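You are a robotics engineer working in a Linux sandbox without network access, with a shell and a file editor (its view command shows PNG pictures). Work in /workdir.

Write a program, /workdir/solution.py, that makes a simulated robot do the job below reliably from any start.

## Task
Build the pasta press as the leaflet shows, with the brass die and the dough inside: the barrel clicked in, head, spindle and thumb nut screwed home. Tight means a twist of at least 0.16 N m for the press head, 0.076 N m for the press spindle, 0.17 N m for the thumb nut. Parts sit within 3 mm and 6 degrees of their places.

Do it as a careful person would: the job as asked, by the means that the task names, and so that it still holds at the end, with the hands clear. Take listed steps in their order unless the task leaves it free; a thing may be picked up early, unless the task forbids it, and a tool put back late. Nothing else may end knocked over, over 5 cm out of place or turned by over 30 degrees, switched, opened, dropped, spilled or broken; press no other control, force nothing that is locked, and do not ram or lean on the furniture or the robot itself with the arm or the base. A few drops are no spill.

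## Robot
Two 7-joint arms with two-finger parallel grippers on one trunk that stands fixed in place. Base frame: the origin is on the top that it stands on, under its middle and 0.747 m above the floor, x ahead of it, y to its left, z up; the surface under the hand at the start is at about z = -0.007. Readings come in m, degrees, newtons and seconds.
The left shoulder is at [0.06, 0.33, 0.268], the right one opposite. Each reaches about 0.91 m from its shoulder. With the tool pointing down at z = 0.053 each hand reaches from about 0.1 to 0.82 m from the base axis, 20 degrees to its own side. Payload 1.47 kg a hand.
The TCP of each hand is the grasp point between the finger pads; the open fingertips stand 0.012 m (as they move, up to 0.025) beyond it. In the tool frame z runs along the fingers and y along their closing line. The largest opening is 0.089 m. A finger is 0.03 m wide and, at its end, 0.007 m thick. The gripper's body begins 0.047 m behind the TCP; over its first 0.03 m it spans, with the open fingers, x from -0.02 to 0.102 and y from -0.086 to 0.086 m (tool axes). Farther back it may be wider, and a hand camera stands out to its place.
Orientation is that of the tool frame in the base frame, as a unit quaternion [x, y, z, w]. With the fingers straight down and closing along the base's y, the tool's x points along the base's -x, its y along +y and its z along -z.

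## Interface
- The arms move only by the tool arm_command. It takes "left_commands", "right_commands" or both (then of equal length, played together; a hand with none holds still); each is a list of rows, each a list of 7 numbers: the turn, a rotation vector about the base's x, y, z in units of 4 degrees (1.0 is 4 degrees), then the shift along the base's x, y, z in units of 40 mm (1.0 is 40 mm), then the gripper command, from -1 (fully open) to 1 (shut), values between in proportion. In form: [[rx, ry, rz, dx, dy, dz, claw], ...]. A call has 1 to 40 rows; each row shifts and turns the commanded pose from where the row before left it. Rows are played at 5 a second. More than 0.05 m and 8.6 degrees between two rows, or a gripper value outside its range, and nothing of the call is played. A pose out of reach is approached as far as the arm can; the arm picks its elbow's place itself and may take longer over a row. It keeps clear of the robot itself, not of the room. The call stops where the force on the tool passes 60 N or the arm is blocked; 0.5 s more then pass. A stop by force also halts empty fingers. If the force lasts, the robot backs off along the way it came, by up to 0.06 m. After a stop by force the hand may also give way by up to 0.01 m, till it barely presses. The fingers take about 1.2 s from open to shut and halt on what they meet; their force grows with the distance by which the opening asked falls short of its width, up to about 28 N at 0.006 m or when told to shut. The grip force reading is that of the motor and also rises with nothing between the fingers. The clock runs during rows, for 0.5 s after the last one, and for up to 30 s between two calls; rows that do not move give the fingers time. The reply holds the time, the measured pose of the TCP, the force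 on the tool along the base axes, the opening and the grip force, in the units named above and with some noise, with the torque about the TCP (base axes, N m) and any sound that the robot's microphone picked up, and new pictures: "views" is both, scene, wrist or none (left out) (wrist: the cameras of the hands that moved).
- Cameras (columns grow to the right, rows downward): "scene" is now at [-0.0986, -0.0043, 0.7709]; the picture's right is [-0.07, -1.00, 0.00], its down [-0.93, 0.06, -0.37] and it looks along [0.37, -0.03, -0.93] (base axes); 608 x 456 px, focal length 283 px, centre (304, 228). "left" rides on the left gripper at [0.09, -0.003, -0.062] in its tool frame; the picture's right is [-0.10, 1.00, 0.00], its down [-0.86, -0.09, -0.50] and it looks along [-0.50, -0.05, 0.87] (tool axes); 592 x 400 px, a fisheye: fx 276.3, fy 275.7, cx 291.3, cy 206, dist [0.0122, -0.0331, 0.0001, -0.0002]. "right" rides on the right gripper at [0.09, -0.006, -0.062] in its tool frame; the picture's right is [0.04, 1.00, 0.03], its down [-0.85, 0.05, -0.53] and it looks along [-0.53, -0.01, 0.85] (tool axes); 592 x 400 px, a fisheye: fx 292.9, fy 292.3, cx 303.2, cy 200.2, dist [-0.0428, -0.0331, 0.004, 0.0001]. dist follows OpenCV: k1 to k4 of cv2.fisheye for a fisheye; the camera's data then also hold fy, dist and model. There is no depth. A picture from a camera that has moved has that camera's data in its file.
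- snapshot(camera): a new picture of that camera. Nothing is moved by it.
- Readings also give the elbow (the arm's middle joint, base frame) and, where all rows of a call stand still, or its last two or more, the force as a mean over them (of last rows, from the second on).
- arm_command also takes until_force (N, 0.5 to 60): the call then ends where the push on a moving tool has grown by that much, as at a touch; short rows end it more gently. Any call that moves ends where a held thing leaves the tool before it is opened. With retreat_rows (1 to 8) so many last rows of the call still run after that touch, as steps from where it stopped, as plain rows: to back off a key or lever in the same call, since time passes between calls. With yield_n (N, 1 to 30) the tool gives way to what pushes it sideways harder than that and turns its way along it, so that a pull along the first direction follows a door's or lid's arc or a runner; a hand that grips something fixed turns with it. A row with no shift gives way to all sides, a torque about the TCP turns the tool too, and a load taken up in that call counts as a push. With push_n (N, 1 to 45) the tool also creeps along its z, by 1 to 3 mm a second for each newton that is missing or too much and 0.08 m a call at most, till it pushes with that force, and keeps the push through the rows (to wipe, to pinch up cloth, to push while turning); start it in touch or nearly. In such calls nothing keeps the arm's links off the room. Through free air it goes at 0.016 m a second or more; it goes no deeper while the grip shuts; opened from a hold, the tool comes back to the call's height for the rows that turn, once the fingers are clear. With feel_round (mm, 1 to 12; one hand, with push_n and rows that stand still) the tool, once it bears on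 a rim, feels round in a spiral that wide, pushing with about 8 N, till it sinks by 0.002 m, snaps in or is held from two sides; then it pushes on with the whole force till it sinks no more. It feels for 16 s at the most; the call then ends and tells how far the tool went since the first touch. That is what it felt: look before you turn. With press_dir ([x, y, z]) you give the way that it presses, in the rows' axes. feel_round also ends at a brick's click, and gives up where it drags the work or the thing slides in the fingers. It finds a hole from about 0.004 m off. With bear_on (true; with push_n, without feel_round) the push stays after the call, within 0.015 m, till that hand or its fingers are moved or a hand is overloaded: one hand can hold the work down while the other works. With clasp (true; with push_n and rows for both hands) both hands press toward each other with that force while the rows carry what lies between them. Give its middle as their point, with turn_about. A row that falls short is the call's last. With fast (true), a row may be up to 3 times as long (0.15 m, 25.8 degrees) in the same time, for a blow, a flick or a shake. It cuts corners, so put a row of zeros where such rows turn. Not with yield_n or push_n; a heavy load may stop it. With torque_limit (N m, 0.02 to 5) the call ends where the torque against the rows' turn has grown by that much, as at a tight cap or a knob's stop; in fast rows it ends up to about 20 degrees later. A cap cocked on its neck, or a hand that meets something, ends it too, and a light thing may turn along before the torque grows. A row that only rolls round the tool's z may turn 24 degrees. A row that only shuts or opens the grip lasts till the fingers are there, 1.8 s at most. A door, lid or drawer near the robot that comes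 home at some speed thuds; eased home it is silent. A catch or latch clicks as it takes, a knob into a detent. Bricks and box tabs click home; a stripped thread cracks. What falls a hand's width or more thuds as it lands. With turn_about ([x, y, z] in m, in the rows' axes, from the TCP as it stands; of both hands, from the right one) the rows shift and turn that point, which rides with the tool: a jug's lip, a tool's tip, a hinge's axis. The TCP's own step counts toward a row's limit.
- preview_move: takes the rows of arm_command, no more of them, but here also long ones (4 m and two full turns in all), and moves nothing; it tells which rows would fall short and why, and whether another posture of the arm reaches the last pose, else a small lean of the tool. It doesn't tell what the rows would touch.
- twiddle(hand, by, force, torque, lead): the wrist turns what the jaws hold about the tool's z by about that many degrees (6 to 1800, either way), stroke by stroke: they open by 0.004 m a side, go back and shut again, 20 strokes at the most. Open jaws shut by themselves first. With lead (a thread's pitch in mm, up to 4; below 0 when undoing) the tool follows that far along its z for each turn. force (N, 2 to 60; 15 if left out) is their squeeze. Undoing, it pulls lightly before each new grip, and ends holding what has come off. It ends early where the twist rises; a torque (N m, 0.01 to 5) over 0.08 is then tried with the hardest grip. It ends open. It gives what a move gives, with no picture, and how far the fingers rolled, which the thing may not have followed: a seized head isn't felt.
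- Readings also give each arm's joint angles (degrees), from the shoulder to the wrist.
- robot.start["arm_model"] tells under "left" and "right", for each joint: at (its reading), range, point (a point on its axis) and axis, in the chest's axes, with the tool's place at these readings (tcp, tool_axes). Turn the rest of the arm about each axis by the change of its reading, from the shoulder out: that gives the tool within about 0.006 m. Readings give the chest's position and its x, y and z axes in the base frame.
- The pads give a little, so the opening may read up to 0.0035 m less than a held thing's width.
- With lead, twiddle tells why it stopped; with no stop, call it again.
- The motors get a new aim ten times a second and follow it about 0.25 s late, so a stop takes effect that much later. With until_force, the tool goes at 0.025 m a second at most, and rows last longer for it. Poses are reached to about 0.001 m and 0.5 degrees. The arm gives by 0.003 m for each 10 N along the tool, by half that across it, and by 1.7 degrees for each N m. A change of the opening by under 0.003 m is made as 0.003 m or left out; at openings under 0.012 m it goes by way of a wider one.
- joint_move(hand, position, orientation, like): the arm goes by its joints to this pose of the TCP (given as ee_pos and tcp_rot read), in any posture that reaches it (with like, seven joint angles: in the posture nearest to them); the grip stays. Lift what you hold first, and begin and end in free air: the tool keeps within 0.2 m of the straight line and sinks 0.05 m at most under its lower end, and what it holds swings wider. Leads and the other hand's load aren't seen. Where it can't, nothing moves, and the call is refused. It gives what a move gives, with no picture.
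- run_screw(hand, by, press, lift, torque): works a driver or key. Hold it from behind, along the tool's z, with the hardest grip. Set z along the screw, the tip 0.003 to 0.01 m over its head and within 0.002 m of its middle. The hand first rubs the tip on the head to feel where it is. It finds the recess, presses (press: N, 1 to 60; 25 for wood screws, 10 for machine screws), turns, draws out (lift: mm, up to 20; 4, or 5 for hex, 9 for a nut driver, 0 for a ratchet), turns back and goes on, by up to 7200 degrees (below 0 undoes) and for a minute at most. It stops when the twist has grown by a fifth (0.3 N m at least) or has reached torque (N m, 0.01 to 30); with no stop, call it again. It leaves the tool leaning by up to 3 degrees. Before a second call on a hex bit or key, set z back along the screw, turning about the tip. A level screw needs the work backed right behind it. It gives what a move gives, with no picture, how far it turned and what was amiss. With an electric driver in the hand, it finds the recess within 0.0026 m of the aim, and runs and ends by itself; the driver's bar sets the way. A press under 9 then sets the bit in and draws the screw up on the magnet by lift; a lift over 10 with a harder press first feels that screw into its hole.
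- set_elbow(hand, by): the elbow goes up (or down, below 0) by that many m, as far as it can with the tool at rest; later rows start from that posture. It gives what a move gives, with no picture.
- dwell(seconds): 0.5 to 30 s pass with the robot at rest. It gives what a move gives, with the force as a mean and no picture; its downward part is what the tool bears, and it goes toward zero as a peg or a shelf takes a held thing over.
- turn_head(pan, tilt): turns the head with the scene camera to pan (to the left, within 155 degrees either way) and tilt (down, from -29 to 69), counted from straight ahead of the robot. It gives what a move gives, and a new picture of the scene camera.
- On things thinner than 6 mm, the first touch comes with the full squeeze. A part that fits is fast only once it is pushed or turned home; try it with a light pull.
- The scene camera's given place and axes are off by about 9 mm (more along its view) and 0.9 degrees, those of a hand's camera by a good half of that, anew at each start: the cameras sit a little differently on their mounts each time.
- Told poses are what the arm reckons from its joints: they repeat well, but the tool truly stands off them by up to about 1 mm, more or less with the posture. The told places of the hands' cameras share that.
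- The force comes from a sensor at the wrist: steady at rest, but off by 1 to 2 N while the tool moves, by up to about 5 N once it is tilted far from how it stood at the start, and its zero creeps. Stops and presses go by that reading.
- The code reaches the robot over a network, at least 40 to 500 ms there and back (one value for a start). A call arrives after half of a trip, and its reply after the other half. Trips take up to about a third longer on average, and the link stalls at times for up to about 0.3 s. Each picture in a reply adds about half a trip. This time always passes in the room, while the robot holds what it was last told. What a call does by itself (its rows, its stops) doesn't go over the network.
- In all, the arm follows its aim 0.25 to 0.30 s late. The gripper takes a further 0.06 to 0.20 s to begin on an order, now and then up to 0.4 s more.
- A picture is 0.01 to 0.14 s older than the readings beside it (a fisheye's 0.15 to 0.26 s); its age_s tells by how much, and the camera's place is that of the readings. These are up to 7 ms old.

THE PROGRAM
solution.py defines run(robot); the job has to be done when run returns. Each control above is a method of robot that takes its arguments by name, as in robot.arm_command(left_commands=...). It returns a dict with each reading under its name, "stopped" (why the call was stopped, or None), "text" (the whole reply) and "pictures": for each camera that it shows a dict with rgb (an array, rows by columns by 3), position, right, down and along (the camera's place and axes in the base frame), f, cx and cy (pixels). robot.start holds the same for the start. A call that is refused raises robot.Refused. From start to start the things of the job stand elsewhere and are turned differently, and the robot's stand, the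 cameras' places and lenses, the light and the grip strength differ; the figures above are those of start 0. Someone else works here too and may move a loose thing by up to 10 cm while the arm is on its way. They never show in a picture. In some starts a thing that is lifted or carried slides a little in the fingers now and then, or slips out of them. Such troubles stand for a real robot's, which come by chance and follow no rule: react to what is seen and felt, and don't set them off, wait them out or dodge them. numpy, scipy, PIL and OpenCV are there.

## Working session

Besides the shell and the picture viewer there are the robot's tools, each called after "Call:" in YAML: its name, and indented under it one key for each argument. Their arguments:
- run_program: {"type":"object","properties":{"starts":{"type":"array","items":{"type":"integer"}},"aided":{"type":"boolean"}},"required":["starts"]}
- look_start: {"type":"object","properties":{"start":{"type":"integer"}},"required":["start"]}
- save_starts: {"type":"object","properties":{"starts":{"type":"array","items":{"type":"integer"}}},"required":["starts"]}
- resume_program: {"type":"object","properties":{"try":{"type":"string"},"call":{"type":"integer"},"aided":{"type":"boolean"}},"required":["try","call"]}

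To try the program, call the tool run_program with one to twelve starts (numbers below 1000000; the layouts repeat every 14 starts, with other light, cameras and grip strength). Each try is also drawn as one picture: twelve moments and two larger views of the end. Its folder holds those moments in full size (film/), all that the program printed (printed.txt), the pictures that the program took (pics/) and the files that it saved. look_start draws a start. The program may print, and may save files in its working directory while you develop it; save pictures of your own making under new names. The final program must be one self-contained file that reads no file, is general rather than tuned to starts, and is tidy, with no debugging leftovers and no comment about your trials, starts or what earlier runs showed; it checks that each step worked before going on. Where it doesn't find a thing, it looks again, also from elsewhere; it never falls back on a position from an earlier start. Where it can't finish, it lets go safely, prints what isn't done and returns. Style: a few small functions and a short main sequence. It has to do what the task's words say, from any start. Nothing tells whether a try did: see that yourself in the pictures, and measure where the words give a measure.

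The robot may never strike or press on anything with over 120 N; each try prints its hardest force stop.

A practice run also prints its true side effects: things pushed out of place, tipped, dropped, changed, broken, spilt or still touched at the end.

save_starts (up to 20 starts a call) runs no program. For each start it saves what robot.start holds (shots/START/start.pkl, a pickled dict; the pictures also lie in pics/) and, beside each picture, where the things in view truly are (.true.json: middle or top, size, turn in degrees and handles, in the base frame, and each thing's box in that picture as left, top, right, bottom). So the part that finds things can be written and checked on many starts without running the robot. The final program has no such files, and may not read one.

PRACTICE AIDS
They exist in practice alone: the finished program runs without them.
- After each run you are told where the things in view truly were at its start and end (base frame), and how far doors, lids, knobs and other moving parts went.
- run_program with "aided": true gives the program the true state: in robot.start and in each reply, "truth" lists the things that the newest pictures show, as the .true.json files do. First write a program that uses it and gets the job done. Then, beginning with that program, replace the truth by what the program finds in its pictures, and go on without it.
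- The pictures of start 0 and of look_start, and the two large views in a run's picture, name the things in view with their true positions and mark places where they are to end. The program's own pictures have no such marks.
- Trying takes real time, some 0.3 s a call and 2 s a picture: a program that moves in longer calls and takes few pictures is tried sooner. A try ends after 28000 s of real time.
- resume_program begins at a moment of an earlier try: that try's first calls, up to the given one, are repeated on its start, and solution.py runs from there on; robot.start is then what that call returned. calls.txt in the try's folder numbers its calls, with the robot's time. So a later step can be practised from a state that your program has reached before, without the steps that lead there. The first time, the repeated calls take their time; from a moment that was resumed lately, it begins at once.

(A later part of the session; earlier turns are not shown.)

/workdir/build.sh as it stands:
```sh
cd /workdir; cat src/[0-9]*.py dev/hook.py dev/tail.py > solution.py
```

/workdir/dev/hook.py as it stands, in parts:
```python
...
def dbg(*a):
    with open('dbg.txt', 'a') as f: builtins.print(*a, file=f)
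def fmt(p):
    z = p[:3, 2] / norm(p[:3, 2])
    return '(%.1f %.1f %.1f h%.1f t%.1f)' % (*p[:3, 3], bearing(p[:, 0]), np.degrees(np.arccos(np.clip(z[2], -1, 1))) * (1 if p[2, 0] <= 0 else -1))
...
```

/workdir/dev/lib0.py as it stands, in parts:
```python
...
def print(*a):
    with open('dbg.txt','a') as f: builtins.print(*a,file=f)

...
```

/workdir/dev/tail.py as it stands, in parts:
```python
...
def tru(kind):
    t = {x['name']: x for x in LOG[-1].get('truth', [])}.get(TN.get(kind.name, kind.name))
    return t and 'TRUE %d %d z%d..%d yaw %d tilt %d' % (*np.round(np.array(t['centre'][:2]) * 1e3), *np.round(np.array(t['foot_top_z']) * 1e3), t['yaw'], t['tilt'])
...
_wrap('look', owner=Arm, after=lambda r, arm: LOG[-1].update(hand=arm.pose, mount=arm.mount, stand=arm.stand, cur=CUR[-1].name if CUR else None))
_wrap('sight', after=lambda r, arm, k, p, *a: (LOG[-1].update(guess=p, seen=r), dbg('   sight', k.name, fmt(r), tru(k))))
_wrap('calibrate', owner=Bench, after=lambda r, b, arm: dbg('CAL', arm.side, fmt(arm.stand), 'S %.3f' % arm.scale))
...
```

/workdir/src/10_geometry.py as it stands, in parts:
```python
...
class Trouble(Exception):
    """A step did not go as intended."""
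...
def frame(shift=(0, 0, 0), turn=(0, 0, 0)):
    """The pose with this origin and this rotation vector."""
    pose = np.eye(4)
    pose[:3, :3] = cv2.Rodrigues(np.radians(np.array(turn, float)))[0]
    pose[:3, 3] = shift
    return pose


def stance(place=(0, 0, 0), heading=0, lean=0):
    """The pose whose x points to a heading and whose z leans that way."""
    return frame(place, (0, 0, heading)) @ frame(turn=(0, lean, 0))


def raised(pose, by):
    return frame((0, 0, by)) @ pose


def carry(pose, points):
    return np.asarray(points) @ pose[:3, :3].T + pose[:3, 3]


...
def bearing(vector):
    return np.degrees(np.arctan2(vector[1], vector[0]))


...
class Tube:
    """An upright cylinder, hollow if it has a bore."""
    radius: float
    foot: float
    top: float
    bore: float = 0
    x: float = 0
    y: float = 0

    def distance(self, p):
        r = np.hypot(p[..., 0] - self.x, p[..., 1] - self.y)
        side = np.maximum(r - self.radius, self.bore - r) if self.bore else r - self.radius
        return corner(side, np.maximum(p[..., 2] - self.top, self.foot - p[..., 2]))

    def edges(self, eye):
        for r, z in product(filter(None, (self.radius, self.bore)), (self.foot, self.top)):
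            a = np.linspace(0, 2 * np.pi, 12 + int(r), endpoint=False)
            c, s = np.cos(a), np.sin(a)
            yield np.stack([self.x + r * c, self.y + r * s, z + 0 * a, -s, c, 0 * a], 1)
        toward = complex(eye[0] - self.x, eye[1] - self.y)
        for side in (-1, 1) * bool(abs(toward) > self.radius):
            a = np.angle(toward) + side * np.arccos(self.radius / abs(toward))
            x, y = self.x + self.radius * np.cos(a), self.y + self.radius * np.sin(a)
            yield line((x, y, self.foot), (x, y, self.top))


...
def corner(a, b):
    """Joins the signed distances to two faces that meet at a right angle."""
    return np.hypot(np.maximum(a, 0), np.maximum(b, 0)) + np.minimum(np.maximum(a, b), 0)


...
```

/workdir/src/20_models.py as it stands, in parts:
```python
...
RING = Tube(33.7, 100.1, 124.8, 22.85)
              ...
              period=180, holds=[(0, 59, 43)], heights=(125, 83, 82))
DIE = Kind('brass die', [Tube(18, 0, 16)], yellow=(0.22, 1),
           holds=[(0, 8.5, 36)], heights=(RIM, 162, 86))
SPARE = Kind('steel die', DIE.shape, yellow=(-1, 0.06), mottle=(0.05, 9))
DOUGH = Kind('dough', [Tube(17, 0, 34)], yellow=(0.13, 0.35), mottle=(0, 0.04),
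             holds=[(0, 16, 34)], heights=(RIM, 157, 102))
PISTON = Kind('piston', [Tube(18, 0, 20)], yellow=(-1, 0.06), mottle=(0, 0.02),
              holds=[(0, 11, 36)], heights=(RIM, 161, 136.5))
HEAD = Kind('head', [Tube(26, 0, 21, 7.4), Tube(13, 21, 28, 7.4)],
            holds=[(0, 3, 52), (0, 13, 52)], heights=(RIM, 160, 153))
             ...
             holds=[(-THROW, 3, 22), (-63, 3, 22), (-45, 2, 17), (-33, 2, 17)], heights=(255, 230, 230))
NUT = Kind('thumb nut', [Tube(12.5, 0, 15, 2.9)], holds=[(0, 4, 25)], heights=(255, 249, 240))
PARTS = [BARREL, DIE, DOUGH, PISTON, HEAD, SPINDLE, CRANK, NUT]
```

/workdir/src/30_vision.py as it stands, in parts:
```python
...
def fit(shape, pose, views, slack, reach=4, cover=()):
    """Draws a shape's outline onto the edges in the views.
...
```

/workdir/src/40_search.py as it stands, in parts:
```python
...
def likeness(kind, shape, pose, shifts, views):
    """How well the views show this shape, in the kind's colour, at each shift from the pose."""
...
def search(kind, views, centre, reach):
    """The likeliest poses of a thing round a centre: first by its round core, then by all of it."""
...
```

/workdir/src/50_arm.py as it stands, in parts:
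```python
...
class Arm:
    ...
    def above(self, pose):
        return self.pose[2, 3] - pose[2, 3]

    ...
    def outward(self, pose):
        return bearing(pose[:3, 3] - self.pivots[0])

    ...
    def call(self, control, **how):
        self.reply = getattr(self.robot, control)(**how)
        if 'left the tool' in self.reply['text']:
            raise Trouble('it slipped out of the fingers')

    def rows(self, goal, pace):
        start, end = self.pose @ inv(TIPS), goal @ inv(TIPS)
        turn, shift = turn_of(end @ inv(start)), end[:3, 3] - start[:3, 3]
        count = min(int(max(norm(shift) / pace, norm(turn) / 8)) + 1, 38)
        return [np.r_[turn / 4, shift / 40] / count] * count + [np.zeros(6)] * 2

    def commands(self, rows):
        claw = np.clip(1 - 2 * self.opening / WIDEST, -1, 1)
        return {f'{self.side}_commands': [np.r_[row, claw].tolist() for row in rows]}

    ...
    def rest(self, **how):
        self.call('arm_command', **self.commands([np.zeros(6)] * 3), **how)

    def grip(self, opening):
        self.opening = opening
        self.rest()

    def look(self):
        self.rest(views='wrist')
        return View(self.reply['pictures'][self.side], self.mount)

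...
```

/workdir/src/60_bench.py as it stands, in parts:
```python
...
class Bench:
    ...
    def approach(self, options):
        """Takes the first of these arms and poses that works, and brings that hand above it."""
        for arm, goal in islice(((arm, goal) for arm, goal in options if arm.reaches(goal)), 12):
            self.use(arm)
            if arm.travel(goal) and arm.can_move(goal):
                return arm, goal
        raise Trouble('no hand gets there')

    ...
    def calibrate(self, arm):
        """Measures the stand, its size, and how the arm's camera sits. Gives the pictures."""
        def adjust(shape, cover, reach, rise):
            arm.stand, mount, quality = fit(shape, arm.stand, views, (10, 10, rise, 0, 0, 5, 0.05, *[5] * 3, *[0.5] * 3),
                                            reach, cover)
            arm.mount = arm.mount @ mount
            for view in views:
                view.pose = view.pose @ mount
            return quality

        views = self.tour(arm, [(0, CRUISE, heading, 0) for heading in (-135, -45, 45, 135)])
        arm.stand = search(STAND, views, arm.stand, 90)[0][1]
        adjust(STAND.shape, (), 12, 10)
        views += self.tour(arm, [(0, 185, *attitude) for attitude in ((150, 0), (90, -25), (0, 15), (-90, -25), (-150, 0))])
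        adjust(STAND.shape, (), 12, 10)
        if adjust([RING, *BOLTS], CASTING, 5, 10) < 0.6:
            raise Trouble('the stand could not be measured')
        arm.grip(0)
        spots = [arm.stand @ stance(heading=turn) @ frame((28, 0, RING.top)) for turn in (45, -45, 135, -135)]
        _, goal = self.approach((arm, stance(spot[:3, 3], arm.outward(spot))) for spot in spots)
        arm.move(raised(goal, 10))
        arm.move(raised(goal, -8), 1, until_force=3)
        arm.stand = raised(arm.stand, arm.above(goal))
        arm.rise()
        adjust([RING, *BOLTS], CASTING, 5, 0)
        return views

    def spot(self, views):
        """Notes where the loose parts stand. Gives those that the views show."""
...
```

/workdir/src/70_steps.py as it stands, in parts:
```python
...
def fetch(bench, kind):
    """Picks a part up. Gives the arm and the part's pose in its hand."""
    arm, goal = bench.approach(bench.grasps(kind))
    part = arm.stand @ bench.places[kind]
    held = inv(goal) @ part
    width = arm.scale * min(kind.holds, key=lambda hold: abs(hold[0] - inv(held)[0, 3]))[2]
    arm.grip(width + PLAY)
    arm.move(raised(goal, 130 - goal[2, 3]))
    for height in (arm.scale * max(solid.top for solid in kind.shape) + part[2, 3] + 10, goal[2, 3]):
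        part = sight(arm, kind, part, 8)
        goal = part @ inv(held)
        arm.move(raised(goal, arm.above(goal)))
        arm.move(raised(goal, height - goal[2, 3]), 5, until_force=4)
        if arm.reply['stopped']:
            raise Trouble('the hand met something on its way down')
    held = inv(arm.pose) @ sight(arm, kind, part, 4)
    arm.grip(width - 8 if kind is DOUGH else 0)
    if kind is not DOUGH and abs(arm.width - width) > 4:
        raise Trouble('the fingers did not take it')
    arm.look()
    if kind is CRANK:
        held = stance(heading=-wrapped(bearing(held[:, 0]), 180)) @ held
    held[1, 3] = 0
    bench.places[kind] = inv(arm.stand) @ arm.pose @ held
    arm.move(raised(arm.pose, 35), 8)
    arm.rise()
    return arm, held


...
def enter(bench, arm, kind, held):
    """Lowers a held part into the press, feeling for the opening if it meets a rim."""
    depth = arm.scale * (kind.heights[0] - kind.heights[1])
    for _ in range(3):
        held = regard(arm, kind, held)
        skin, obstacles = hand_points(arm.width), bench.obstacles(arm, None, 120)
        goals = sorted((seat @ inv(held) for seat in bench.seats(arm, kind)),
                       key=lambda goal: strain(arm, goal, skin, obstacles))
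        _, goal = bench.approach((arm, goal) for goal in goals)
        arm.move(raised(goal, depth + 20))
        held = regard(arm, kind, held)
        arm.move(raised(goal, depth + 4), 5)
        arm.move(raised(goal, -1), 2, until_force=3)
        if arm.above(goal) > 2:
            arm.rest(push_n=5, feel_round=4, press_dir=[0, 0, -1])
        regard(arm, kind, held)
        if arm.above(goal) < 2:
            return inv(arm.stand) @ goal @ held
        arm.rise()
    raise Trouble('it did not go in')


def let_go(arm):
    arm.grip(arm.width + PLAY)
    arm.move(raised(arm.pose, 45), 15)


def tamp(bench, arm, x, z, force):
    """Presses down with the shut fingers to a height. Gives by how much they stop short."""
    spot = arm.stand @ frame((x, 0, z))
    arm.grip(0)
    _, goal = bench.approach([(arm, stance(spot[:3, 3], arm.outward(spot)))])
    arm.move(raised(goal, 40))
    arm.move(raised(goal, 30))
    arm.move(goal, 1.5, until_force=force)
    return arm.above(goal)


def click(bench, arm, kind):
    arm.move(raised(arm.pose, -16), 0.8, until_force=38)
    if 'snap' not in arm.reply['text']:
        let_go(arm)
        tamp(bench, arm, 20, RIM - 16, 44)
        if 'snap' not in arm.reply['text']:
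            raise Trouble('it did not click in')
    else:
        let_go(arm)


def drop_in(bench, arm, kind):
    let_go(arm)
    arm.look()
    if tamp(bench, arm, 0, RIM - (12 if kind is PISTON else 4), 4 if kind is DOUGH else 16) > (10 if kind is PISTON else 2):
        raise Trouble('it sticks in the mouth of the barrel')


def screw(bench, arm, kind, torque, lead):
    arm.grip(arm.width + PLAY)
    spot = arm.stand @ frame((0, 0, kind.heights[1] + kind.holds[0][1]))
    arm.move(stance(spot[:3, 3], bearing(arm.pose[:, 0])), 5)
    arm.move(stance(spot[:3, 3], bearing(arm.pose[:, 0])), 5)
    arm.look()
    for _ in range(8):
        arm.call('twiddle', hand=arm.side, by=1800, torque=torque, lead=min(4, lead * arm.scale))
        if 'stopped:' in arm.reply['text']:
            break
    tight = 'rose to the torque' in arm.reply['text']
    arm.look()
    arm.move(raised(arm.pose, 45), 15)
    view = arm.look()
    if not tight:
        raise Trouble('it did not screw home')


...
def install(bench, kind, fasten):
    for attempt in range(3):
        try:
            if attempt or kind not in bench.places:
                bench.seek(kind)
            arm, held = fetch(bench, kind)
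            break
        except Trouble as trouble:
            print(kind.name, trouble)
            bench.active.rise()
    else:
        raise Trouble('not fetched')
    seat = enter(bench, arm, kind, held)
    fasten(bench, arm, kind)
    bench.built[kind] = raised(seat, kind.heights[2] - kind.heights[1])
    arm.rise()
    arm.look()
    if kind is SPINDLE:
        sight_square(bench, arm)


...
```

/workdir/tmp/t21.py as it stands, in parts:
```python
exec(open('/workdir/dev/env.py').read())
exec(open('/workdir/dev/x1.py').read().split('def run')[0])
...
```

View /workdir/tmp/a.png

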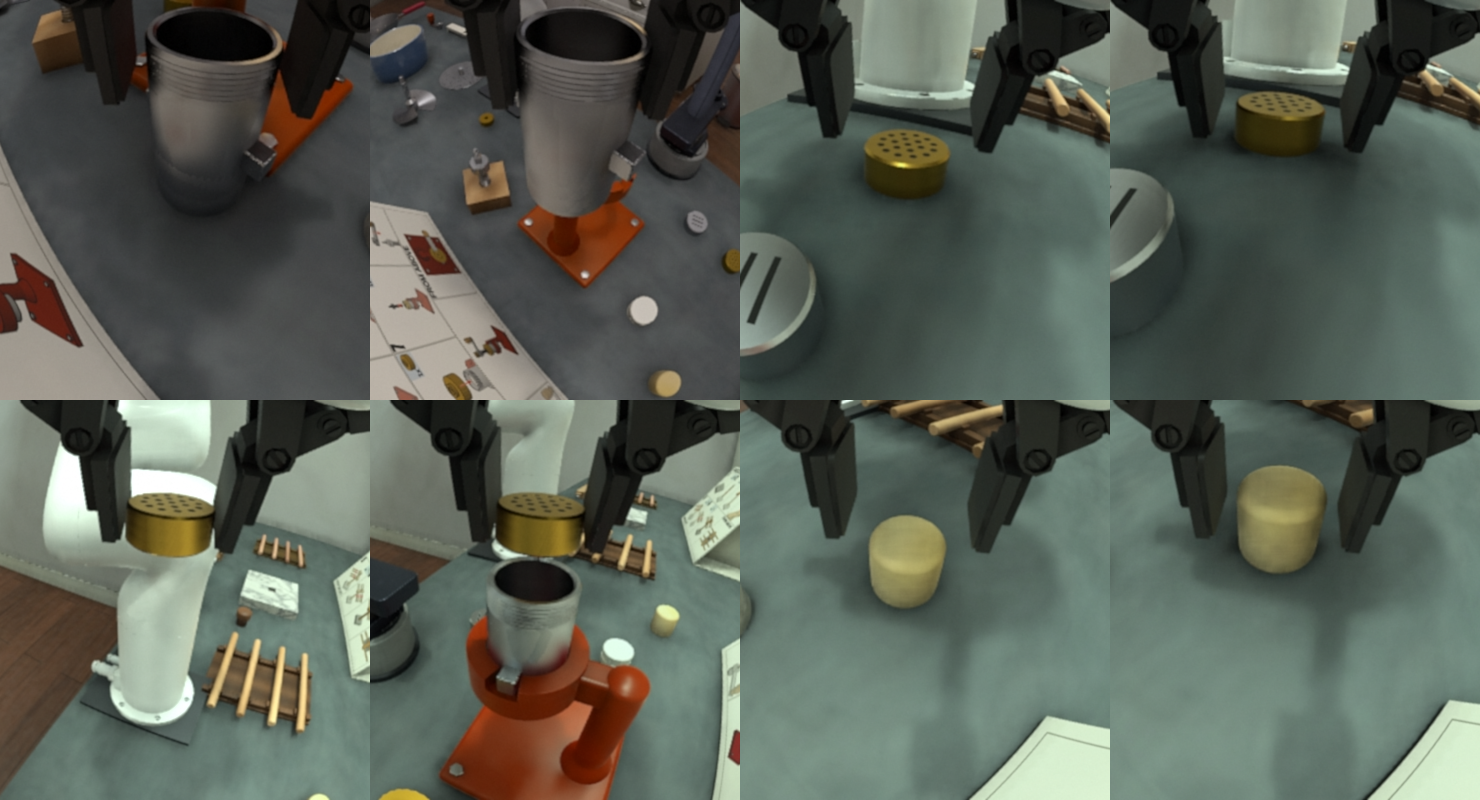

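```bash
cd /workdir && cat > dev/rep.py <<'E'
def rep(f, *pairs):
    f='/workdir/'+f; s=open(f).read()
    for a,b in zip(pairs[::2],pairs[1::2]):
        assert s.count(a)==1,(f,s.count(a),a)
        s=s.replace(a,b)
    open(f,'w').write(s)
def repdef(f, name, new):
    import re
    f='/workdir/'+f; s=open(f).read()
    m=re.search(r'^( *)def '+name+r'\(.*\n(?:(?:\1 .*)?\n)*',s,re.M); assert m,name
    body=m.group(0); tail=body[len(body.rstrip('\n')):]
    open(f,'w').write(s[:m.start()]+new.strip('\n')+tail+s[m.end():])
E
python - <<'E'
import sys; sys.path.insert(0,'/workdir/dev'); from rep import *
rep('src/10_geometry.py','''    y: float = 0

    def distance(self, p):
        r = np.hypot(p[..., 0] - self.x, p[..., 1] - self.y)
        side = np.maximum(r - self.radius, self.bore - r) if self.bore else r - self.radius
        return corner(side, np.maximum(p[..., 2] - self.top, self.foot - p[..., 2]))

    def edges(self, eye):
        for r, z in product(filter(None, (self.radius, self.bore)), (self.foot, self.top)):
            a = np.linspace(0, 2 * np.pi, 12 + int(r), endpoint=False)
            c, s = np.cos(a), np.sin(a)
            yield np.stack([self.x + r * c, self.y + r * s, z + 0 * a, -s, c, 0 * a], 1)
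        toward = complex(eye[0] - self.x, eye[1] - self.y)
''','''    y: float = 0
    fillet: float = 0

    def distance(self, p):
        r = np.hypot(p[..., 0] - self.x, p[..., 1] - self.y)
        ends = np.maximum(p[..., 2] - self.top, self.foot - p[..., 2])
        solid = corner(r - self.radius + self.fillet, ends + self.fillet) - self.fillet
        return np.maximum(solid, self.bore - r) if self.bore else solid

    def edges(self, eye):
        toward = complex(eye[0] - self.x, eye[1] - self.y)
        for r, (z, up) in product(filter(None, (self.radius, self.bore)), ((self.foot, -1), (self.top, 1))):
            out = np.exp(1j * np.linspace(0, 2 * np.pi, 12 + int(r), endpoint=False))
            grazed = abs(eye[2] - z) + 1j * abs((toward / out).real - r)
            cut = (1 + 1j - grazed / abs(grazed)) * self.fillet * (r == self.radius)
            rim = complex(self.x, self.y) + out * (r - cut.real)
            yield np.stack([rim.real, rim.imag, z - up * cut.imag, -out.imag, out.real, 0 * out.real], 1)
''')
rep('src/20_models.py',"Tube(18, 0, 16)]","Tube(18, 0, 16, fillet=1.5)]","Tube(17, 0, 34)]","Tube(17, 0, 34, fillet=4.5)]","Tube(18, 0, 20)]","Tube(18, 0, 20, fillet=1.5)]",
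 "Tube(26, 0, 21, 7.4)","Tube(26, 0, 21, 7.4, fillet=1)","Tube(12.5, 0, 15, 2.9)","Tube(12.5, 0, 15, 2.9, fillet=1)")
repdef('src/50_arm.py','move','''
    def move(self, goal, pace=30):
        """Goes straight to a pose through free air, by so many millimetres a row."""
        for allowed in (1, 6):
            self.call('arm_command', **self.commands(self.rows(goal, pace)))
            if norm(self.pose[:3, 3] - goal[:3, 3]) < allowed:
                return
            if self.reply['stopped']:
                break
        raise Trouble(f'the {self.side} arm fell short')

    def feel(self, goal, pace, force):
        """Goes toward a pose till it meets a force. Gives how far above the pose it ends."""
        self.call('arm_command', **self.commands(self.rows(goal, pace)), until_force=force)
        return self.above(goal)
''')
rep('src/60_bench.py','''        spots = [arm.stand @ stance(heading=turn) @ frame((28, 0, RING.top)) for turn in (45, -45, 135, -135)]
        _, goal = self.approach((arm, stance(spot[:3, 3], arm.outward(spot))) for spot in spots)
        arm.move(raised(goal, 10))
        arm.move(raised(goal, -8), 1, until_force=3)
        arm.stand = raised(arm.stand, arm.above(goal))
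''','''        spot = arm.stand @ frame((58, 0, RING.top))
        _, goal = self.approach([(arm, stance(spot[:3, 3], arm.outward(spot)))])
        arm.move(raised(goal, 16))
        rise = arm.feel(raised(goal, -8), 1, 3) - 8
        dbg('COLUMN', rise)
        with suppress(Trouble):
            spots = [arm.stand @ stance(heading=turn) @ frame((28, 0, RING.top)) for turn in (45, -45, 135, -135)]
            _, goal = self.approach((arm, stance(spot[:3, 3], arm.outward(spot))) for spot in spots)
            arm.move(raised(goal, 10))
            arm.stand = raised(arm.stand, arm.feel(raised(goal, -8), 1, 3) - 8)
            dbg('RINGTOP', arm.above(goal))
''')
f='src/70_steps.py'
repdef(f,'sight','''
def sight(arm, kind, pose, views):
    """The pose of a part on the bench, after one more close look at where it is thought to be."""
    views.append(arm.look())
    shape = [*kind.shape, *kind.base]
    pose, _, _ = fit(shape, pose, views, (8, 8, 0.5, 0, 0, 5 * bool(kind.period)), 8 / len(views))
    if likeness(kind, shape, pose, np.zeros((1, 3)), views[-1:])[0] < (0.2, 0.12, 0.05)[len(views) - 1]:
        raise Trouble('it is not where it was')
    return pose
''')
rep(f,"part = sight(arm, kind, part, 8)","part = sight(arm, kind, part, views)","sight(arm, kind, part, 4)","sight(arm, kind, part, views)",
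"    held = inv(goal) @ part\n","    held, views = inv(goal) @ part, []\n",
'''        arm.move(raised(goal, height - goal[2, 3]), 5, until_force=4)
        if arm.reply['stopped']:
''','''        if arm.feel(raised(goal, height - goal[2, 3]), 5, 4) > 3:
''',
'''        arm.move(raised(goal, -1), 2, until_force=3)
        if arm.above(goal) > 2:
''','''        if arm.feel(goal, 2, 3) > 2:
''',
'''    arm.move(raised(goal, 40))
    arm.move(raised(goal, 30))
    arm.move(goal, 1.5, until_force=force)
    return arm.above(goal)
''','''    arm.move(raised(goal, 35))
    return arm.feel(goal, 1.5, force)
''',
'''    arm.move(stance(spot[:3, 3], bearing(arm.pose[:, 0])), 5)
    arm.move(stance(spot[:3, 3], bearing(arm.pose[:, 0])), 5)
''','''    arm.move(stance(spot[:3, 3], bearing(arm.pose[:, 0])), 5)
''',
'''            print(kind.name, trouble)
            bench.active.rise()
''','''            print(kind.name, trouble)
            bench.active.rise()
            if 'not found' in str(trouble): raise
''')
repdef(f,'click','''
def click(bench, arm, kind):
    """Presses the barrel down by its lugs till it clicks."""
    let_go(arm)
    lugs = carry(arm.stand, (0, 0, 132))
    _, goal = bench.approach((arm, stance(lugs, bearing(arm.stand[:, 0]), lean)) for lean in (0, 10, 20))
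    arm.move(raised(goal, 50))
    arm.feel(goal, 5, 4)
    arm.grip(0)
    arm.look()
    for force in (15, 25, 35, 45, 45):
        arm.rest(push_n=force, press_dir=[0, 0, -1])
        if 'snap' in arm.reply['text']:
            return let_go(arm)
    let_go(arm)
    dbg('NOCLICK')
''')
rep('dev/tail.py',"dbg('   sight', k.name, fmt(r), tru(k))","dbg('   sight', k.name, fmt(r), tru(k), 'like %.2f' % likeness(k, [*k.shape, *k.base], r, np.zeros((1, 3)), a[0][-1:])[0])")
E
sh build.sh; python -c "import solution"
```

```text
(no output)
```

Call:
run_program:
  starts: [112,127,100,115,102,145,104,105,120,107,109,111]
  aided: true

```text
start 112: the program ran to its end; ended at 511 s after 256 calls; force stops 0; side effects: the hand isn't clear of pp barrel; picture: runs/030_start112/film.png
truly, at the start (base frame, m): brass die middle [0.109, 0.192, 0.002], turned -119.0 degrees; pasta dough middle [0.329, 0.203, 0.011], turned -66.0 degrees; press piston middle [0.27, 0.114, 0.004], turned -62.0 degrees; press crank middle [0.053, -0.2, 0.017], turned -90.0 degrees; press barrel middle [0.322, 0.007, 0.039], turned -89.0 degrees; press head middle [0.159, -0.15, 0.008], turned -77.0 degrees; press spindle middle [0.285, -0.176, 0.052], turned -122.0 degrees; thumb nut middle [0.188, -0.299, 0.001], turned -53.0 degrees; pasta press leaflet middle [0.5, -0.026, 0.125], turned -97.0 degrees; spindle block middle [0.285, -0.176, 0.01], turned -122.0 degrees; dowel middle [0.295, 0.411, 0.016], turned 178.0 degrees
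truly, at the end (base frame, m): press piston middle [0.206, -0.032, 0.175], turned -62.0 degrees; press crank middle [0.053, -0.2, 0.017], turned -90.0 degrees; press barrel middle [0.205, -0.031, 0.126], turned -92.0 degrees; press head middle [0.159, -0.15, 0.008], turned -77.0 degrees; press spindle middle [0.285, -0.176, 0.052], turned -122.0 degrees; thumb nut middle [0.188, -0.299, 0.001], turned -53.0 degrees; spindle block middle [0.285, -0.176, 0.01], turned -122.0 degrees; steel die middle [0.1, 0.102, 0.002], turned -72.0 degrees; pasta press leaflet middle [0.5, -0.026, 0.125], turned -97.0 degrees; mill paddle middle [0.265, -0.468, 0.041], turned -62.0 degrees; sieve disk middle [0.125, -0.479, 0.005], turned -92.0 degrees

start 127: the program ran to its end; ended at 670 s after 281 calls; force stops 0; side effects: pp spindle is still touched; picture: runs/030_start127/film.png
truly, at the start (base frame, m): brass die middle [0.426, 0.126, -0.001], turned 68.0 degrees; pasta dough middle [0.296, 0.342, 0.008], turned 45.0 degrees; press piston middle [0.431, 0.247, 0.001], turned 20.0 degrees; press crank middle [0.71, 0.399, 0.013], turned 25.0 degrees; press barrel middle [0.404, 0.327, 0.032], turned 70.0 degrees; press head middle [0.638, 0.262, 0.005], turned 68.0 degrees; press spindle middle [0.6, 0.458, 0.044], turned 17.0 degrees; thumb nut middle [0.511, 0.496, -0.001], turned 38.0 degrees; pasta press leaflet middle [0.379, 0.604, 0.121], turned 42.0 degrees
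truly, at the end (base frame, m): press piston middle [0.502, 0.349, 0.139], turned 21.0 degrees; press crank middle [0.71, 0.399, 0.013], turned 25.0 degrees; press barrel middle [0.501, 0.349, 0.117], turned 46.0 degrees; press head middle [0.502, 0.349, 0.157], turned -96.0 degrees; press spindle middle [0.504, 0.35, 0.222], turned 15.0 degrees; thumb nut middle [0.511, 0.496, -0.001], turned 38.0 degrees; spindle block middle [0.6, 0.457, 0.007], turned 17.0 degrees; steel die middle [0.48, 0.18, -0.001], turned 63.0 degrees; pasta press leaflet middle [0.379, 0.604, 0.121], turned 42.0 degrees; rack head middle [0.226, -0.149, 0.003], turned 133.0 degrees

start 100: the program ran to its end; ended at 1237 s after 525 calls; force stops 0; side effects: none; picture: runs/030_start100/film.png
truly, at the start (base frame, m): brass die middle [0.084, 0.201, 0.0], turned -66.0 degrees; pasta dough middle [0.272, 0.149, 0.01], turned -81.0 degrees; press piston middle [0.2, 0.201, 0.002], turned -96.0 degrees; press crank middle [0.057, -0.145, 0.016], turned -97.0 degrees; press barrel middle [0.24, 0.072, 0.037], turned -75.0 degrees; press head middle [0.14, -0.166, 0.007], turned -97.0 degrees; press spindle middle [0.271, -0.179, 0.05], turned -83.0 degrees; thumb nut middle [0.13, -0.268, 0.0], turned -107.0 degrees; dowel middle [0.299, 0.414, 0.013], turned -4.0 degrees; dowel middle [0.255, 0.417, 0.013], turned -4.0 degrees; pasta press leaflet middle [0.486, -0.022, 0.12], turned -101.0 degrees; dowel middle [0.21, 0.42, 0.013], turned -4.0 degrees; dowel rest middle [0.233, 0.418, 0.002], turned -94.0 degrees; dowel middle [0.165, 0.422, 0.013], turned -4.0 degrees; spindle block middle [0.271, -0.179, 0.009], turned -83.0 degrees; drying rack leaflet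 middle [0.536, 0.694, 0.12], turned -94.0 degrees
truly, at the end (base frame, m): press crank middle [0.057, -0.145, 0.016], turned -97.0 degrees; press barrel middle [0.198, -0.026, 0.124], turned -94.0 degrees; press head middle [0.198, -0.026, 0.169], turned 117.0 degrees; press spindle middle [0.198, -0.026, 0.21], turned 10.0 degrees; thumb nut middle [0.13, -0.268, 0.0], turned -107.0 degrees; dowel middle [0.299, 0.414, 0.013], turned -4.0 degrees; dowel middle [0.255, 0.417, 0.013], turned -4.0 degrees; dowel middle [0.21, 0.42, 0.013], turned -4.0 degrees; dowel rest middle [0.233, 0.418, 0.002], turned -94.0 degrees; dowel middle [0.165, 0.422, 0.013], turned -4.0 degrees; spindle block middle [0.27, -0.179, 0.009], turned -83.0 degrees; steel die middle [0.098, 0.111, 0.0], turned -74.0 degrees
barrel it is not where it was
crank it is not where it was
crank no hand gets there
crank it is not where it was

start 115: the program ran to its end; ended at 628 s after 288 calls; force stops 0; side effects: the hand isn't clear of pp barrel; picture: runs/030_start115/film.png
truly, at the start (base frame, m): brass die middle [0.112, 0.221, 0.008], turned -66.0 degrees; pasta dough middle [0.348, 0.178, 0.017], turned -124.0 degrees; press piston middle [0.188, 0.217, 0.01], turned -115.0 degrees; press crank middle [0.049, -0.202, 0.022], turned -73.0 degrees; press barrel middle [0.213, 0.089, 0.042], turned -38.0 degrees; press head middle [0.144, -0.17, 0.014], turned -82.0 degrees; press spindle middle [0.253, -0.141, 0.055], turned -105.0 degrees; thumb nut middle [0.225, -0.271, 0.007], turned -66.0 degrees; pasta press leaflet middle [0.431, -0.152, 0.125], turned -88.0 degrees; dowel middle [0.29, 0.421, 0.023], turned 177.0 degrees; dowel middle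 [0.242, 0.424, 0.023], turned 177.0 degrees; dowel middle [0.193, 0.426, 0.023], turned 177.0 degrees; dowel rest middle [0.216, 0.425, 0.011], turned -93.0 degrees; mill paddle middle [0.233, -0.457, 0.045], turned -63.0 degrees; dowel middle [0.141, 0.429, 0.023], turned -3.0 degrees; spindle block middle [0.253, -0.141, 0.016], turned -105.0 degrees
truly, at the end (base frame, m): press piston middle [0.186, -0.02, 0.168], turned -115.0 degrees; press crank middle [0.049, -0.202, 0.022], turned -73.0 degrees; press barrel middle [0.187, -0.019, 0.124], turned -93.0 degrees; press head middle [0.144, -0.17, 0.014], turned -82.0 degrees; press spindle middle [0.253, -0.141, 0.055], turned -105.0 degrees; thumb nut middle [0.225, -0.271, 0.007], turned -66.0 degrees; spindle block middle [0.253, -0.141, 0.016], turned -105.0 degrees; steel die middle [0.084, 0.117, 0.008], turned -73.0 degrees; pasta press leaflet middle [0.431, -0.152, 0.125], turned -88.0 degrees; mill paddle middle [0.233, -0.457, 0.045], turned -63.0 degrees; sieve disk middle [0.092, -0.465, 0.012], turned -93.0 degrees
barrel it is not where it was

start 102: the program ran to its end; ended at 1204 s after 412 calls; force stops 0; side effects: none; picture: runs/030_start102/film.png
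truly, at the start (base frame, m): brass die middle [0.231, 0.067, -0.002], turned -105.0 degrees; pasta dough middle [0.312, 0.098, 0.006], turned -121.0 degrees; press piston middle [0.187, 0.231, -0.001], turned -68.0 degrees; press crank middle [0.075, -0.216, 0.011], turned -62.0 degrees; press barrel middle [0.118, 0.014, 0.03], turned -71.0 degrees; press head middle [0.17, -0.175, 0.003], turned -120.0 degrees; press spindle middle [0.263, -0.205, 0.041], turned -119.0 degrees; thumb nut middle [0.078, -0.135, -0.003], turned -117.0 degrees; pasta press leaflet middle [0.445, -0.149, 0.126], turned -97.0 degrees; dowel middle [0.3, 0.411, 0.011], turned -4.0 degrees; spindle block middle [0.263, -0.205, 0.005], turned -119.0 degrees; dowel middle [0.256, 0.414, 0.011], turned -4.0 degrees; dowel middle [0.212, 0.417, 0.011], turned -4.0 degrees; dowel rest middle [0.235, 0.415, 0.0], turned -94.0 degrees; dowel middle [0.168, 0.42, 0.011], turned -4.0 degrees
truly, at the end (base frame, m): press piston middle [0.203, -0.029, 0.126], turned -65.0 degrees; press crank middle [0.237, -0.021, 0.226], turned 12.0 degrees; press barrel middle [0.203, -0.029, 0.106], turned -94.0 degrees; press head middle [0.203, -0.029, 0.146], turned 47.0 degrees; press spindle middle [0.203, -0.029, 0.182], turned -166.0 degrees; thumb nut middle [0.203, -0.029, 0.223], turned 158.0 degrees; dowel middle [0.3, 0.411, 0.011], turned -4.0 degrees; dowel middle [0.256, 0.414, 0.011], turned -4.0 degrees; dowel middle [0.212, 0.417, 0.011], turned -4.0 degrees; dowel rest middle [0.235, 0.415, 0.0], turned -94.0 degrees; pasta press leaflet middle [0.445, -0.149, 0.126], turned -97.0 degrees; dowel middle [0.168, 0.42, 0.011], turned -4.0 degrees; steel die middle [0.1, 0.108, -0.002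], turned -74.0 degrees; spindle block middle [0.263, -0.205, 0.005], turned -119.0 degrees; rack knob middle [0.181, 0.574, 0.008], turned -94.0 degrees

start 145: the program ran to its end; ended at 318 s after 140 calls; force stops 0; side effects: none; picture: runs/030_start145/film.png
truly, at the start (base frame, m): brass die middle [0.465, 0.124, -0.001], turned 56.0 degrees; pasta dough middle [0.229, 0.347, 0.008], turned 25.0 degrees; press piston middle [0.334, 0.263, 0.001], turned 33.0 degrees; press crank middle [0.624, 0.312, 0.014], turned 82.0 degrees; press barrel middle [0.369, 0.428, 0.035], turned 64.0 degrees; press head middle [0.593, 0.473, 0.005], turned 47.0 degrees; press spindle middle [0.556, 0.563, 0.048], turned 40.0 degrees; thumb nut middle [0.64, 0.589, -0.002], turned 52.0 degrees; pasta press leaflet middle [0.294, 0.642, 0.127], turned 47.0 degrees; spindle block middle [0.556, 0.563, 0.007], turned 40.0 degrees; steel die middle [0.486, 0.223, -0.001], turned 68.0 degrees
truly, at the end (base frame, m): pasta dough middle [0.229, 0.347, 0.008], turned 25.0 degrees; press piston middle [0.334, 0.263, 0.001], turned 33.0 degrees; press crank middle [0.624, 0.312, 0.014], turned 82.0 degrees; dowel middle [0.137, 0.114, 0.013], turned -42.0 degrees; dowel middle [0.172, 0.083, 0.013], turned -42.0 degrees; pasta press leaflet middle [0.294, 0.642, 0.127], turned 47.0 degrees; steel die middle [0.486, 0.223, -0.001], turned 68.0 degrees; dowel rest middle [0.189, 0.066, 0.001], turned 48.0 degrees; dowel middle [0.206, 0.052, 0.013], turned -42.0 degrees; dowel middle [0.24, 0.021, 0.013], turned -42.0 degrees; rack head middle [0.263, -0.128, 0.003], turned 138.0 degrees
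dough the hand met something on its way down

start 104: the program ran to its end; ended at 496 s after 231 calls; force stops 0; side effects: none; picture: runs/030_start104/film.png
truly, at the start (base frame, m): brass die middle [0.037, -0.125, -0.001], turned -64.0 degrees; pasta dough middle [0.227, -0.145, 0.008], turned -83.0 degrees; press piston middle [0.124, -0.107, 0.001], turned -115.0 degrees; press crank middle [0.105, -0.57, 0.014], turned -64.0 degrees; press barrel middle [0.169, -0.229, 0.035], turned -57.0 degrees; press head middle [0.164, -0.456, 0.005], turned -107.0 degrees; press spindle middle [0.258, -0.459, 0.048], turned -103.0 degrees; thumb nut middle [0.283, -0.559, -0.002], turned -79.0 degrees; sieve disk middle [0.178, -0.81, 0.002], turned -84.0 degrees; pasta press leaflet middle [0.466, -0.331, 0.12], turned -94.0 degrees; mill paddle middle [0.316, -0.78, 0.037], turned -54.0 degrees; cross bar middle [0.082, -0.982, 0.0], turned 6.0 degrees; dowel middle [0.222, 0.095, 0.013], turned 6.0 degrees; dowel middle [0.174, 0.09, 0.013], turned 6.0 degrees; blue crock middle [0.279, -0.99, 0.038], turned -84.0 degrees
truly, at the end (base frame, m): brass die middle [0.196, -0.355, 0.088], turned 146.0 degrees; pasta dough middle [0.196, -0.357, 0.114], turned -140.0 degrees; press piston middle [0.124, -0.107, 0.001], turned -115.0 degrees; press crank middle [0.105, -0.57, 0.014], turned -64.0 degrees; press barrel middle [0.196, -0.355, 0.12], turned -84.0 degrees; press head middle [0.164, -0.456, 0.005], turned -107.0 degrees; press spindle middle [0.258, -0.459, 0.048], turned -103.0 degrees; thumb nut middle [0.283, -0.559, -0.002], turned -79.0 degrees; drying rack leaflet middle [0.4, 0.413, 0.12], turned -84.0 degrees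; steel die middle [0.073, -0.239, -0.001], turned -64.0 degrees; dowel middle [0.079, 0.079, 0.013], turned 6.0 degrees; dowel middle [0.127, 0.085, 0.013], turned 6.0 degrees; dowel middle [0.174, 0.09, 0.013], turned 6.0 degrees; dowel rest middle [0.152, 0.087, 0.001], turned -84.0 degrees; dowel middle [0.222, 0.095, 0.013], turned 6.0 degrees; rack knob middle [0.07, 0.234, 0.01], turned -84.0 degrees
piston it is not where it was
piston it is not where it was
piston it is not where it was

start 105: the program ran to its end; ended at 1110 s after 495 calls; force stops 0; side effects: none; picture: runs/030_start105/film.png
truly, at the start (base frame, m): brass die middle [0.064, 0.191, 0.006], turned -107.0 degrees; pasta dough middle [0.304, 0.184, 0.015], turned -104.0 degrees; press piston middle [0.182, 0.203, 0.008], turned -74.0 degrees; press crank middle [0.012, -0.116, 0.021], turned -76.0 degrees; press barrel middle [0.224, 0.068, 0.042], turned -79.0 degrees; press head middle [0.152, -0.168, 0.012], turned -85.0 degrees; press spindle middle [0.291, -0.196, 0.055], turned -84.0 degrees; thumb nut middle [0.212, -0.234, 0.005], turned -94.0 degrees; pasta press leaflet middle [0.481, 0.017, 0.126], turned -92.0 degrees; spindle block middle [0.291, -0.196, 0.014], turned -84.0 degrees; dowel middle [0.274, 0.423, 0.019], turned -179.0 degrees; dowel middle [0.23, 0.422, 0.019], turned -179.0 degrees; dowel middle [0.183, 0.421, 0.019], turned 1.0 degrees; dowel rest middle [0.206, 0.422, 0.008], turned -89.0 degrees; dowel middle [0.14, 0.421, 0.019], turned -179.0 degrees
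truly, at the end (base frame, m): press crank middle [0.012, -0.116, 0.021], turned -76.0 degrees; press barrel middle [0.206, -0.023, 0.128], turned 91.0 degrees; press head middle [0.206, -0.023, 0.173], turned -123.0 degrees; press spindle middle [0.206, -0.023, 0.213], turned 41.0 degrees; thumb nut middle [0.212, -0.234, 0.005], turned -94.0 degrees; mill paddle middle [0.282, -0.457, 0.046], turned -59.0 degrees; spindle block middle [0.291, -0.196, 0.014], turned -84.0 degrees; steel die middle [0.095, 0.105, 0.006], turned -69.0 degrees; sieve disk middle [0.142, -0.474, 0.009], turned -89.0 degrees
crank no hand gets there
crank no hand gets there
crank no hand gets there

start 120: the program ran to its end; ended at 492 s after 240 calls; force stops 0; side effects: none; picture: runs/030_start120/film.png
truly, at the start (base frame, m): brass die middle [0.032, 0.186, 0.003], turned -112.0 degrees; pasta dough middle [0.378, 0.098, 0.012], turned -89.0 degrees; press piston middle [0.1, 0.208, 0.005], turned -108.0 degrees; press crank middle [0.06, -0.117, 0.018], turned -70.0 degrees; press barrel middle [0.206, 0.084, 0.039], turned -74.0 degrees; press head middle [0.141, -0.179, 0.009], turned -108.0 degrees; press spindle middle [0.318, -0.166, 0.052], turned -109.0 degrees; thumb nut middle [0.229, -0.271, 0.002], turned -110.0 degrees; pasta press leaflet middle [0.513, 0.024, 0.127], turned -97.0 degrees; dowel middle [0.316, 0.392, 0.016], turned 173.0 degrees; dowel middle [0.271, 0.397, 0.016], turned 173.0 degrees; spindle block middle [0.318, -0.166, 0.011], turned -109.0 degrees; dowel middle [0.226, 0.402, 0.016], turned 173.0 degrees; dowel rest middle [0.247, 0.4, 0.005], turned -97.0 degrees; dowel middle [0.181, 0.407, 0.016], turned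 173.0 degrees; steel die middle [0.097, 0.1, 0.003], turned -77.0 degrees
truly, at the end (base frame, m): pasta dough middle [0.381, 0.172, 0.012], turned 147.0 degrees; press piston middle [0.1, 0.208, 0.005], turned -108.0 degrees; press crank middle [0.06, -0.117, 0.018], turned -70.0 degrees; press barrel middle [0.191, -0.042, 0.125], turned -97.0 degrees; press head middle [0.141, -0.179, 0.009], turned -108.0 degrees; press spindle middle [0.318, -0.166, 0.052], turned -109.0 degrees; thumb nut middle [0.229, -0.271, 0.002], turned -110.0 degrees; pasta press leaflet middle [0.514, 0.024, 0.127], turned -97.0 degrees; spindle block middle [0.318, -0.166, 0.011], turned -109.0 degrees; mill paddle middle [0.212, -0.482, 0.042], turned -67.0 degrees; steel die middle [0.097, 0.1, 0.003], turned -77.0 degrees
dough it is not where it was

start 107: the program ran to its end; ended at 770 s after 382 calls; force stops 0; side effects: none; picture: runs/030_start107/film.png
truly, at the start (base frame, m): brass die middle [0.06, 0.193, 0.005], turned -76.0 degrees; pasta dough middle [0.227, 0.108, 0.014], turned -94.0 degrees; press piston middle [0.167, 0.13, 0.007], turned -127.0 degrees; press crank middle [0.117, -0.186, 0.02], turned -92.0 degrees; press barrel middle [0.101, 0.028, 0.04], turned -78.0 degrees; press head middle [0.092, -0.071, 0.011], turned -77.0 degrees; press spindle middle [0.256, -0.161, 0.053], turned -64.0 degrees; thumb nut middle [0.171, -0.273, 0.004], turned -81.0 degrees; pasta press leaflet middle [0.454, -0.008, 0.139], turned -86.0 degrees; spindle block middle [0.256, -0.161, 0.013], turned -64.0 degrees; dowel middle [0.281, 0.433, 0.018], turned 180.0 degrees; dowel middle [0.236, 0.433, 0.018], turned 180.0 degrees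; dowel middle [0.192, 0.433, 0.018], turned 180.0 degrees; dowel rest middle [0.213, 0.433, 0.007], turned -90.0 degrees; dowel middle [0.147, 0.433, 0.018], turned 180.0 degrees
truly, at the end (base frame, m): pasta dough middle [0.208, -0.011, 0.119], turned -124.0 degrees; press piston middle [0.167, 0.13, 0.007], turned -127.0 degrees; press crank middle [0.117, -0.186, 0.02], turned -92.0 degrees; press barrel middle [0.206, -0.012, 0.125], turned -90.0 degrees; press head middle [0.092, -0.071, 0.011], turned -77.0 degrees; press spindle middle [0.256, -0.161, 0.053], turned -64.0 degrees; thumb nut middle [0.171, -0.273, 0.004], turned -81.0 degrees; steel die middle [0.097, 0.119, 0.005], turned -70.0 degrees; mill paddle middle [0.276, -0.447, 0.043], turned -60.0 degrees; spindle block middle [0.256, -0.161, 0.013], turned -64.0 degrees; pasta press leaflet middle [0.454, -0.008, 0.139], turned -86.0 degrees; sieve disk middle [0.135, -0.462, 0.007], turned -90.0 degrees; dowel middle [0.192, 0.433, 0.018], turned 180.0 degrees; dowel middle [0.147, 0.433, 0.018], turned 180.0 degrees
dough it is not where it was
dough it is not where it was
piston it is not where it was
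piston it is not where it was
piston it is not where it was

start 109: the program ran to its end; ended at 1061 s after 407 calls; force stops 0; side effects: pp crank is still touched; picture: runs/030_start109/film.png
truly, at the start (base frame, m): brass die middle [0.023, 0.209, 0.003], turned -121.0 degrees; pasta dough middle [0.206, 0.1, 0.012], turned -114.0 degrees; press piston middle [0.256, 0.238, 0.005], turned -71.0 degrees; press crank middle [0.071, -0.135, 0.018], turned -88.0 degrees; press barrel middle [0.322, 0.034, 0.038], turned -24.0 degrees; press head middle [0.135, -0.008, 0.009], turned -85.0 degrees; press spindle middle [0.185, -0.147, 0.05], turned -62.0 degrees; thumb nut middle [0.326, -0.18, 0.003], turned -111.0 degrees; pasta press leaflet middle [0.476, 0.08, 0.125], turned -88.0 degrees; dowel middle [0.259, 0.445, 0.017], turned -177.0 degrees; dowel middle [0.213, 0.442, 0.017], turned -177.0 degrees; dowel middle [0.165, 0.44, 0.017], turned 3.0 degrees; dowel rest middle [0.189, 0.441, 0.006], turned -87.0 degrees
truly, at the end (base frame, m): press piston middle [0.208, -0.004, 0.143], turned -42.0 degrees; press crank middle [0.223, 0.03, 0.339], turned 66.0 degrees; press barrel middle [0.207, -0.004, 0.12], turned -87.0 degrees; press head middle [0.207, -0.004, 0.163], turned -75.0 degrees; press spindle middle [0.207, -0.004, 0.202], turned 64.0 degrees; thumb nut middle [0.326, -0.18, 0.003], turned -111.0 degrees; dowel middle [0.259, 0.445, 0.017], turned -177.0 degrees; spindle block middle [0.184, -0.147, 0.011], turned -62.0 degrees; dowel middle [0.213, 0.442, 0.017], turned -177.0 degrees; steel die middle [0.091, 0.12, 0.003], turned -67.0 degrees; pasta press leaflet middle [0.476, 0.08, 0.125], turned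 -88.0 degrees; dowel middle [0.165, 0.44, 0.017], turned 3.0 degrees; dowel rest middle [0.189, 0.441, 0.006], turned -87.0 degrees; dowel middle [0.121, 0.437, 0.017], turned -177.0 degrees

start 111: the program ran to its end; ended at 364 s after 153 calls; force stops 0; side effects: none; picture: runs/030_start111/film.png
truly, at the start (base frame, m): brass die middle [0.177, -0.073, -0.001], turned -77.0 degrees; pasta dough middle [0.258, -0.152, 0.008], turned -80.0 degrees; press piston middle [0.091, -0.159, 0.001], turned -66.0 degrees; press crank middle [0.054, -0.484, 0.014], turned -89.0 degrees; press barrel middle [0.227, -0.243, 0.034], turned -55.0 degrees; press head middle [0.187, -0.507, 0.005], turned -62.0 degrees; press spindle middle [0.285, -0.456, 0.047], turned -107.0 degrees; thumb nut middle [0.156, -0.607, -0.001], turned -75.0 degrees; sieve disk middle [0.182, -0.81, 0.002], turned -84.0 degrees; dowel middle [0.225, 0.094, 0.012], turned 6.0 degrees; mill paddle middle [0.319, -0.781, 0.04], turned -54.0 degrees; cross bar middle [0.084, -0.981, 0.0], turned 6.0 degrees; dowel middle [0.182, 0.09, 0.012], turned 6.0 degrees; pasta press leaflet middle [0.485, -0.391, 0.135], turned -73.0 degrees
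truly, at the end (base frame, m): brass die middle [0.177, -0.073, -0.001], turned -77.0 degrees; pasta dough middle [0.258, -0.152, 0.008], turned -80.0 degrees; press piston middle [0.091, -0.159, 0.001], turned -66.0 degrees; press barrel middle [0.204, -0.355, 0.118], turned -83.0 degrees; press head middle [0.187, -0.507, 0.005], turned -62.0 degrees; press spindle middle [0.285, -0.456, 0.047], turned -107.0 degrees; thumb nut middle [0.156, -0.607, -0.001], turned -75.0 degrees; drying rack leaflet middle [0.413, 0.411, 0.135], turned -84.0 degrees; dowel middle [0.182, 0.09, 0.012], turned 6.0 degrees; dowel middle [0.14, 0.085, 0.012], turned 6.0 degrees; dowel middle [0.225, 0.094, 0.012], turned 6.0 degrees; dowel middle [0.097, 0.081, 0.012], turned 6.0 degrees; dowel rest middle [0.162, 0.088, 0.001], turned -84.0 degrees; steel die middle [0.081, -0.238, -0.001], turned -64.0 degrees; rack knob middle [0.081, 0.235, 0.008], turned -84.0 degrees
brass die it is not where it was
brass die it is not where it was
brass die it is not where it was
```

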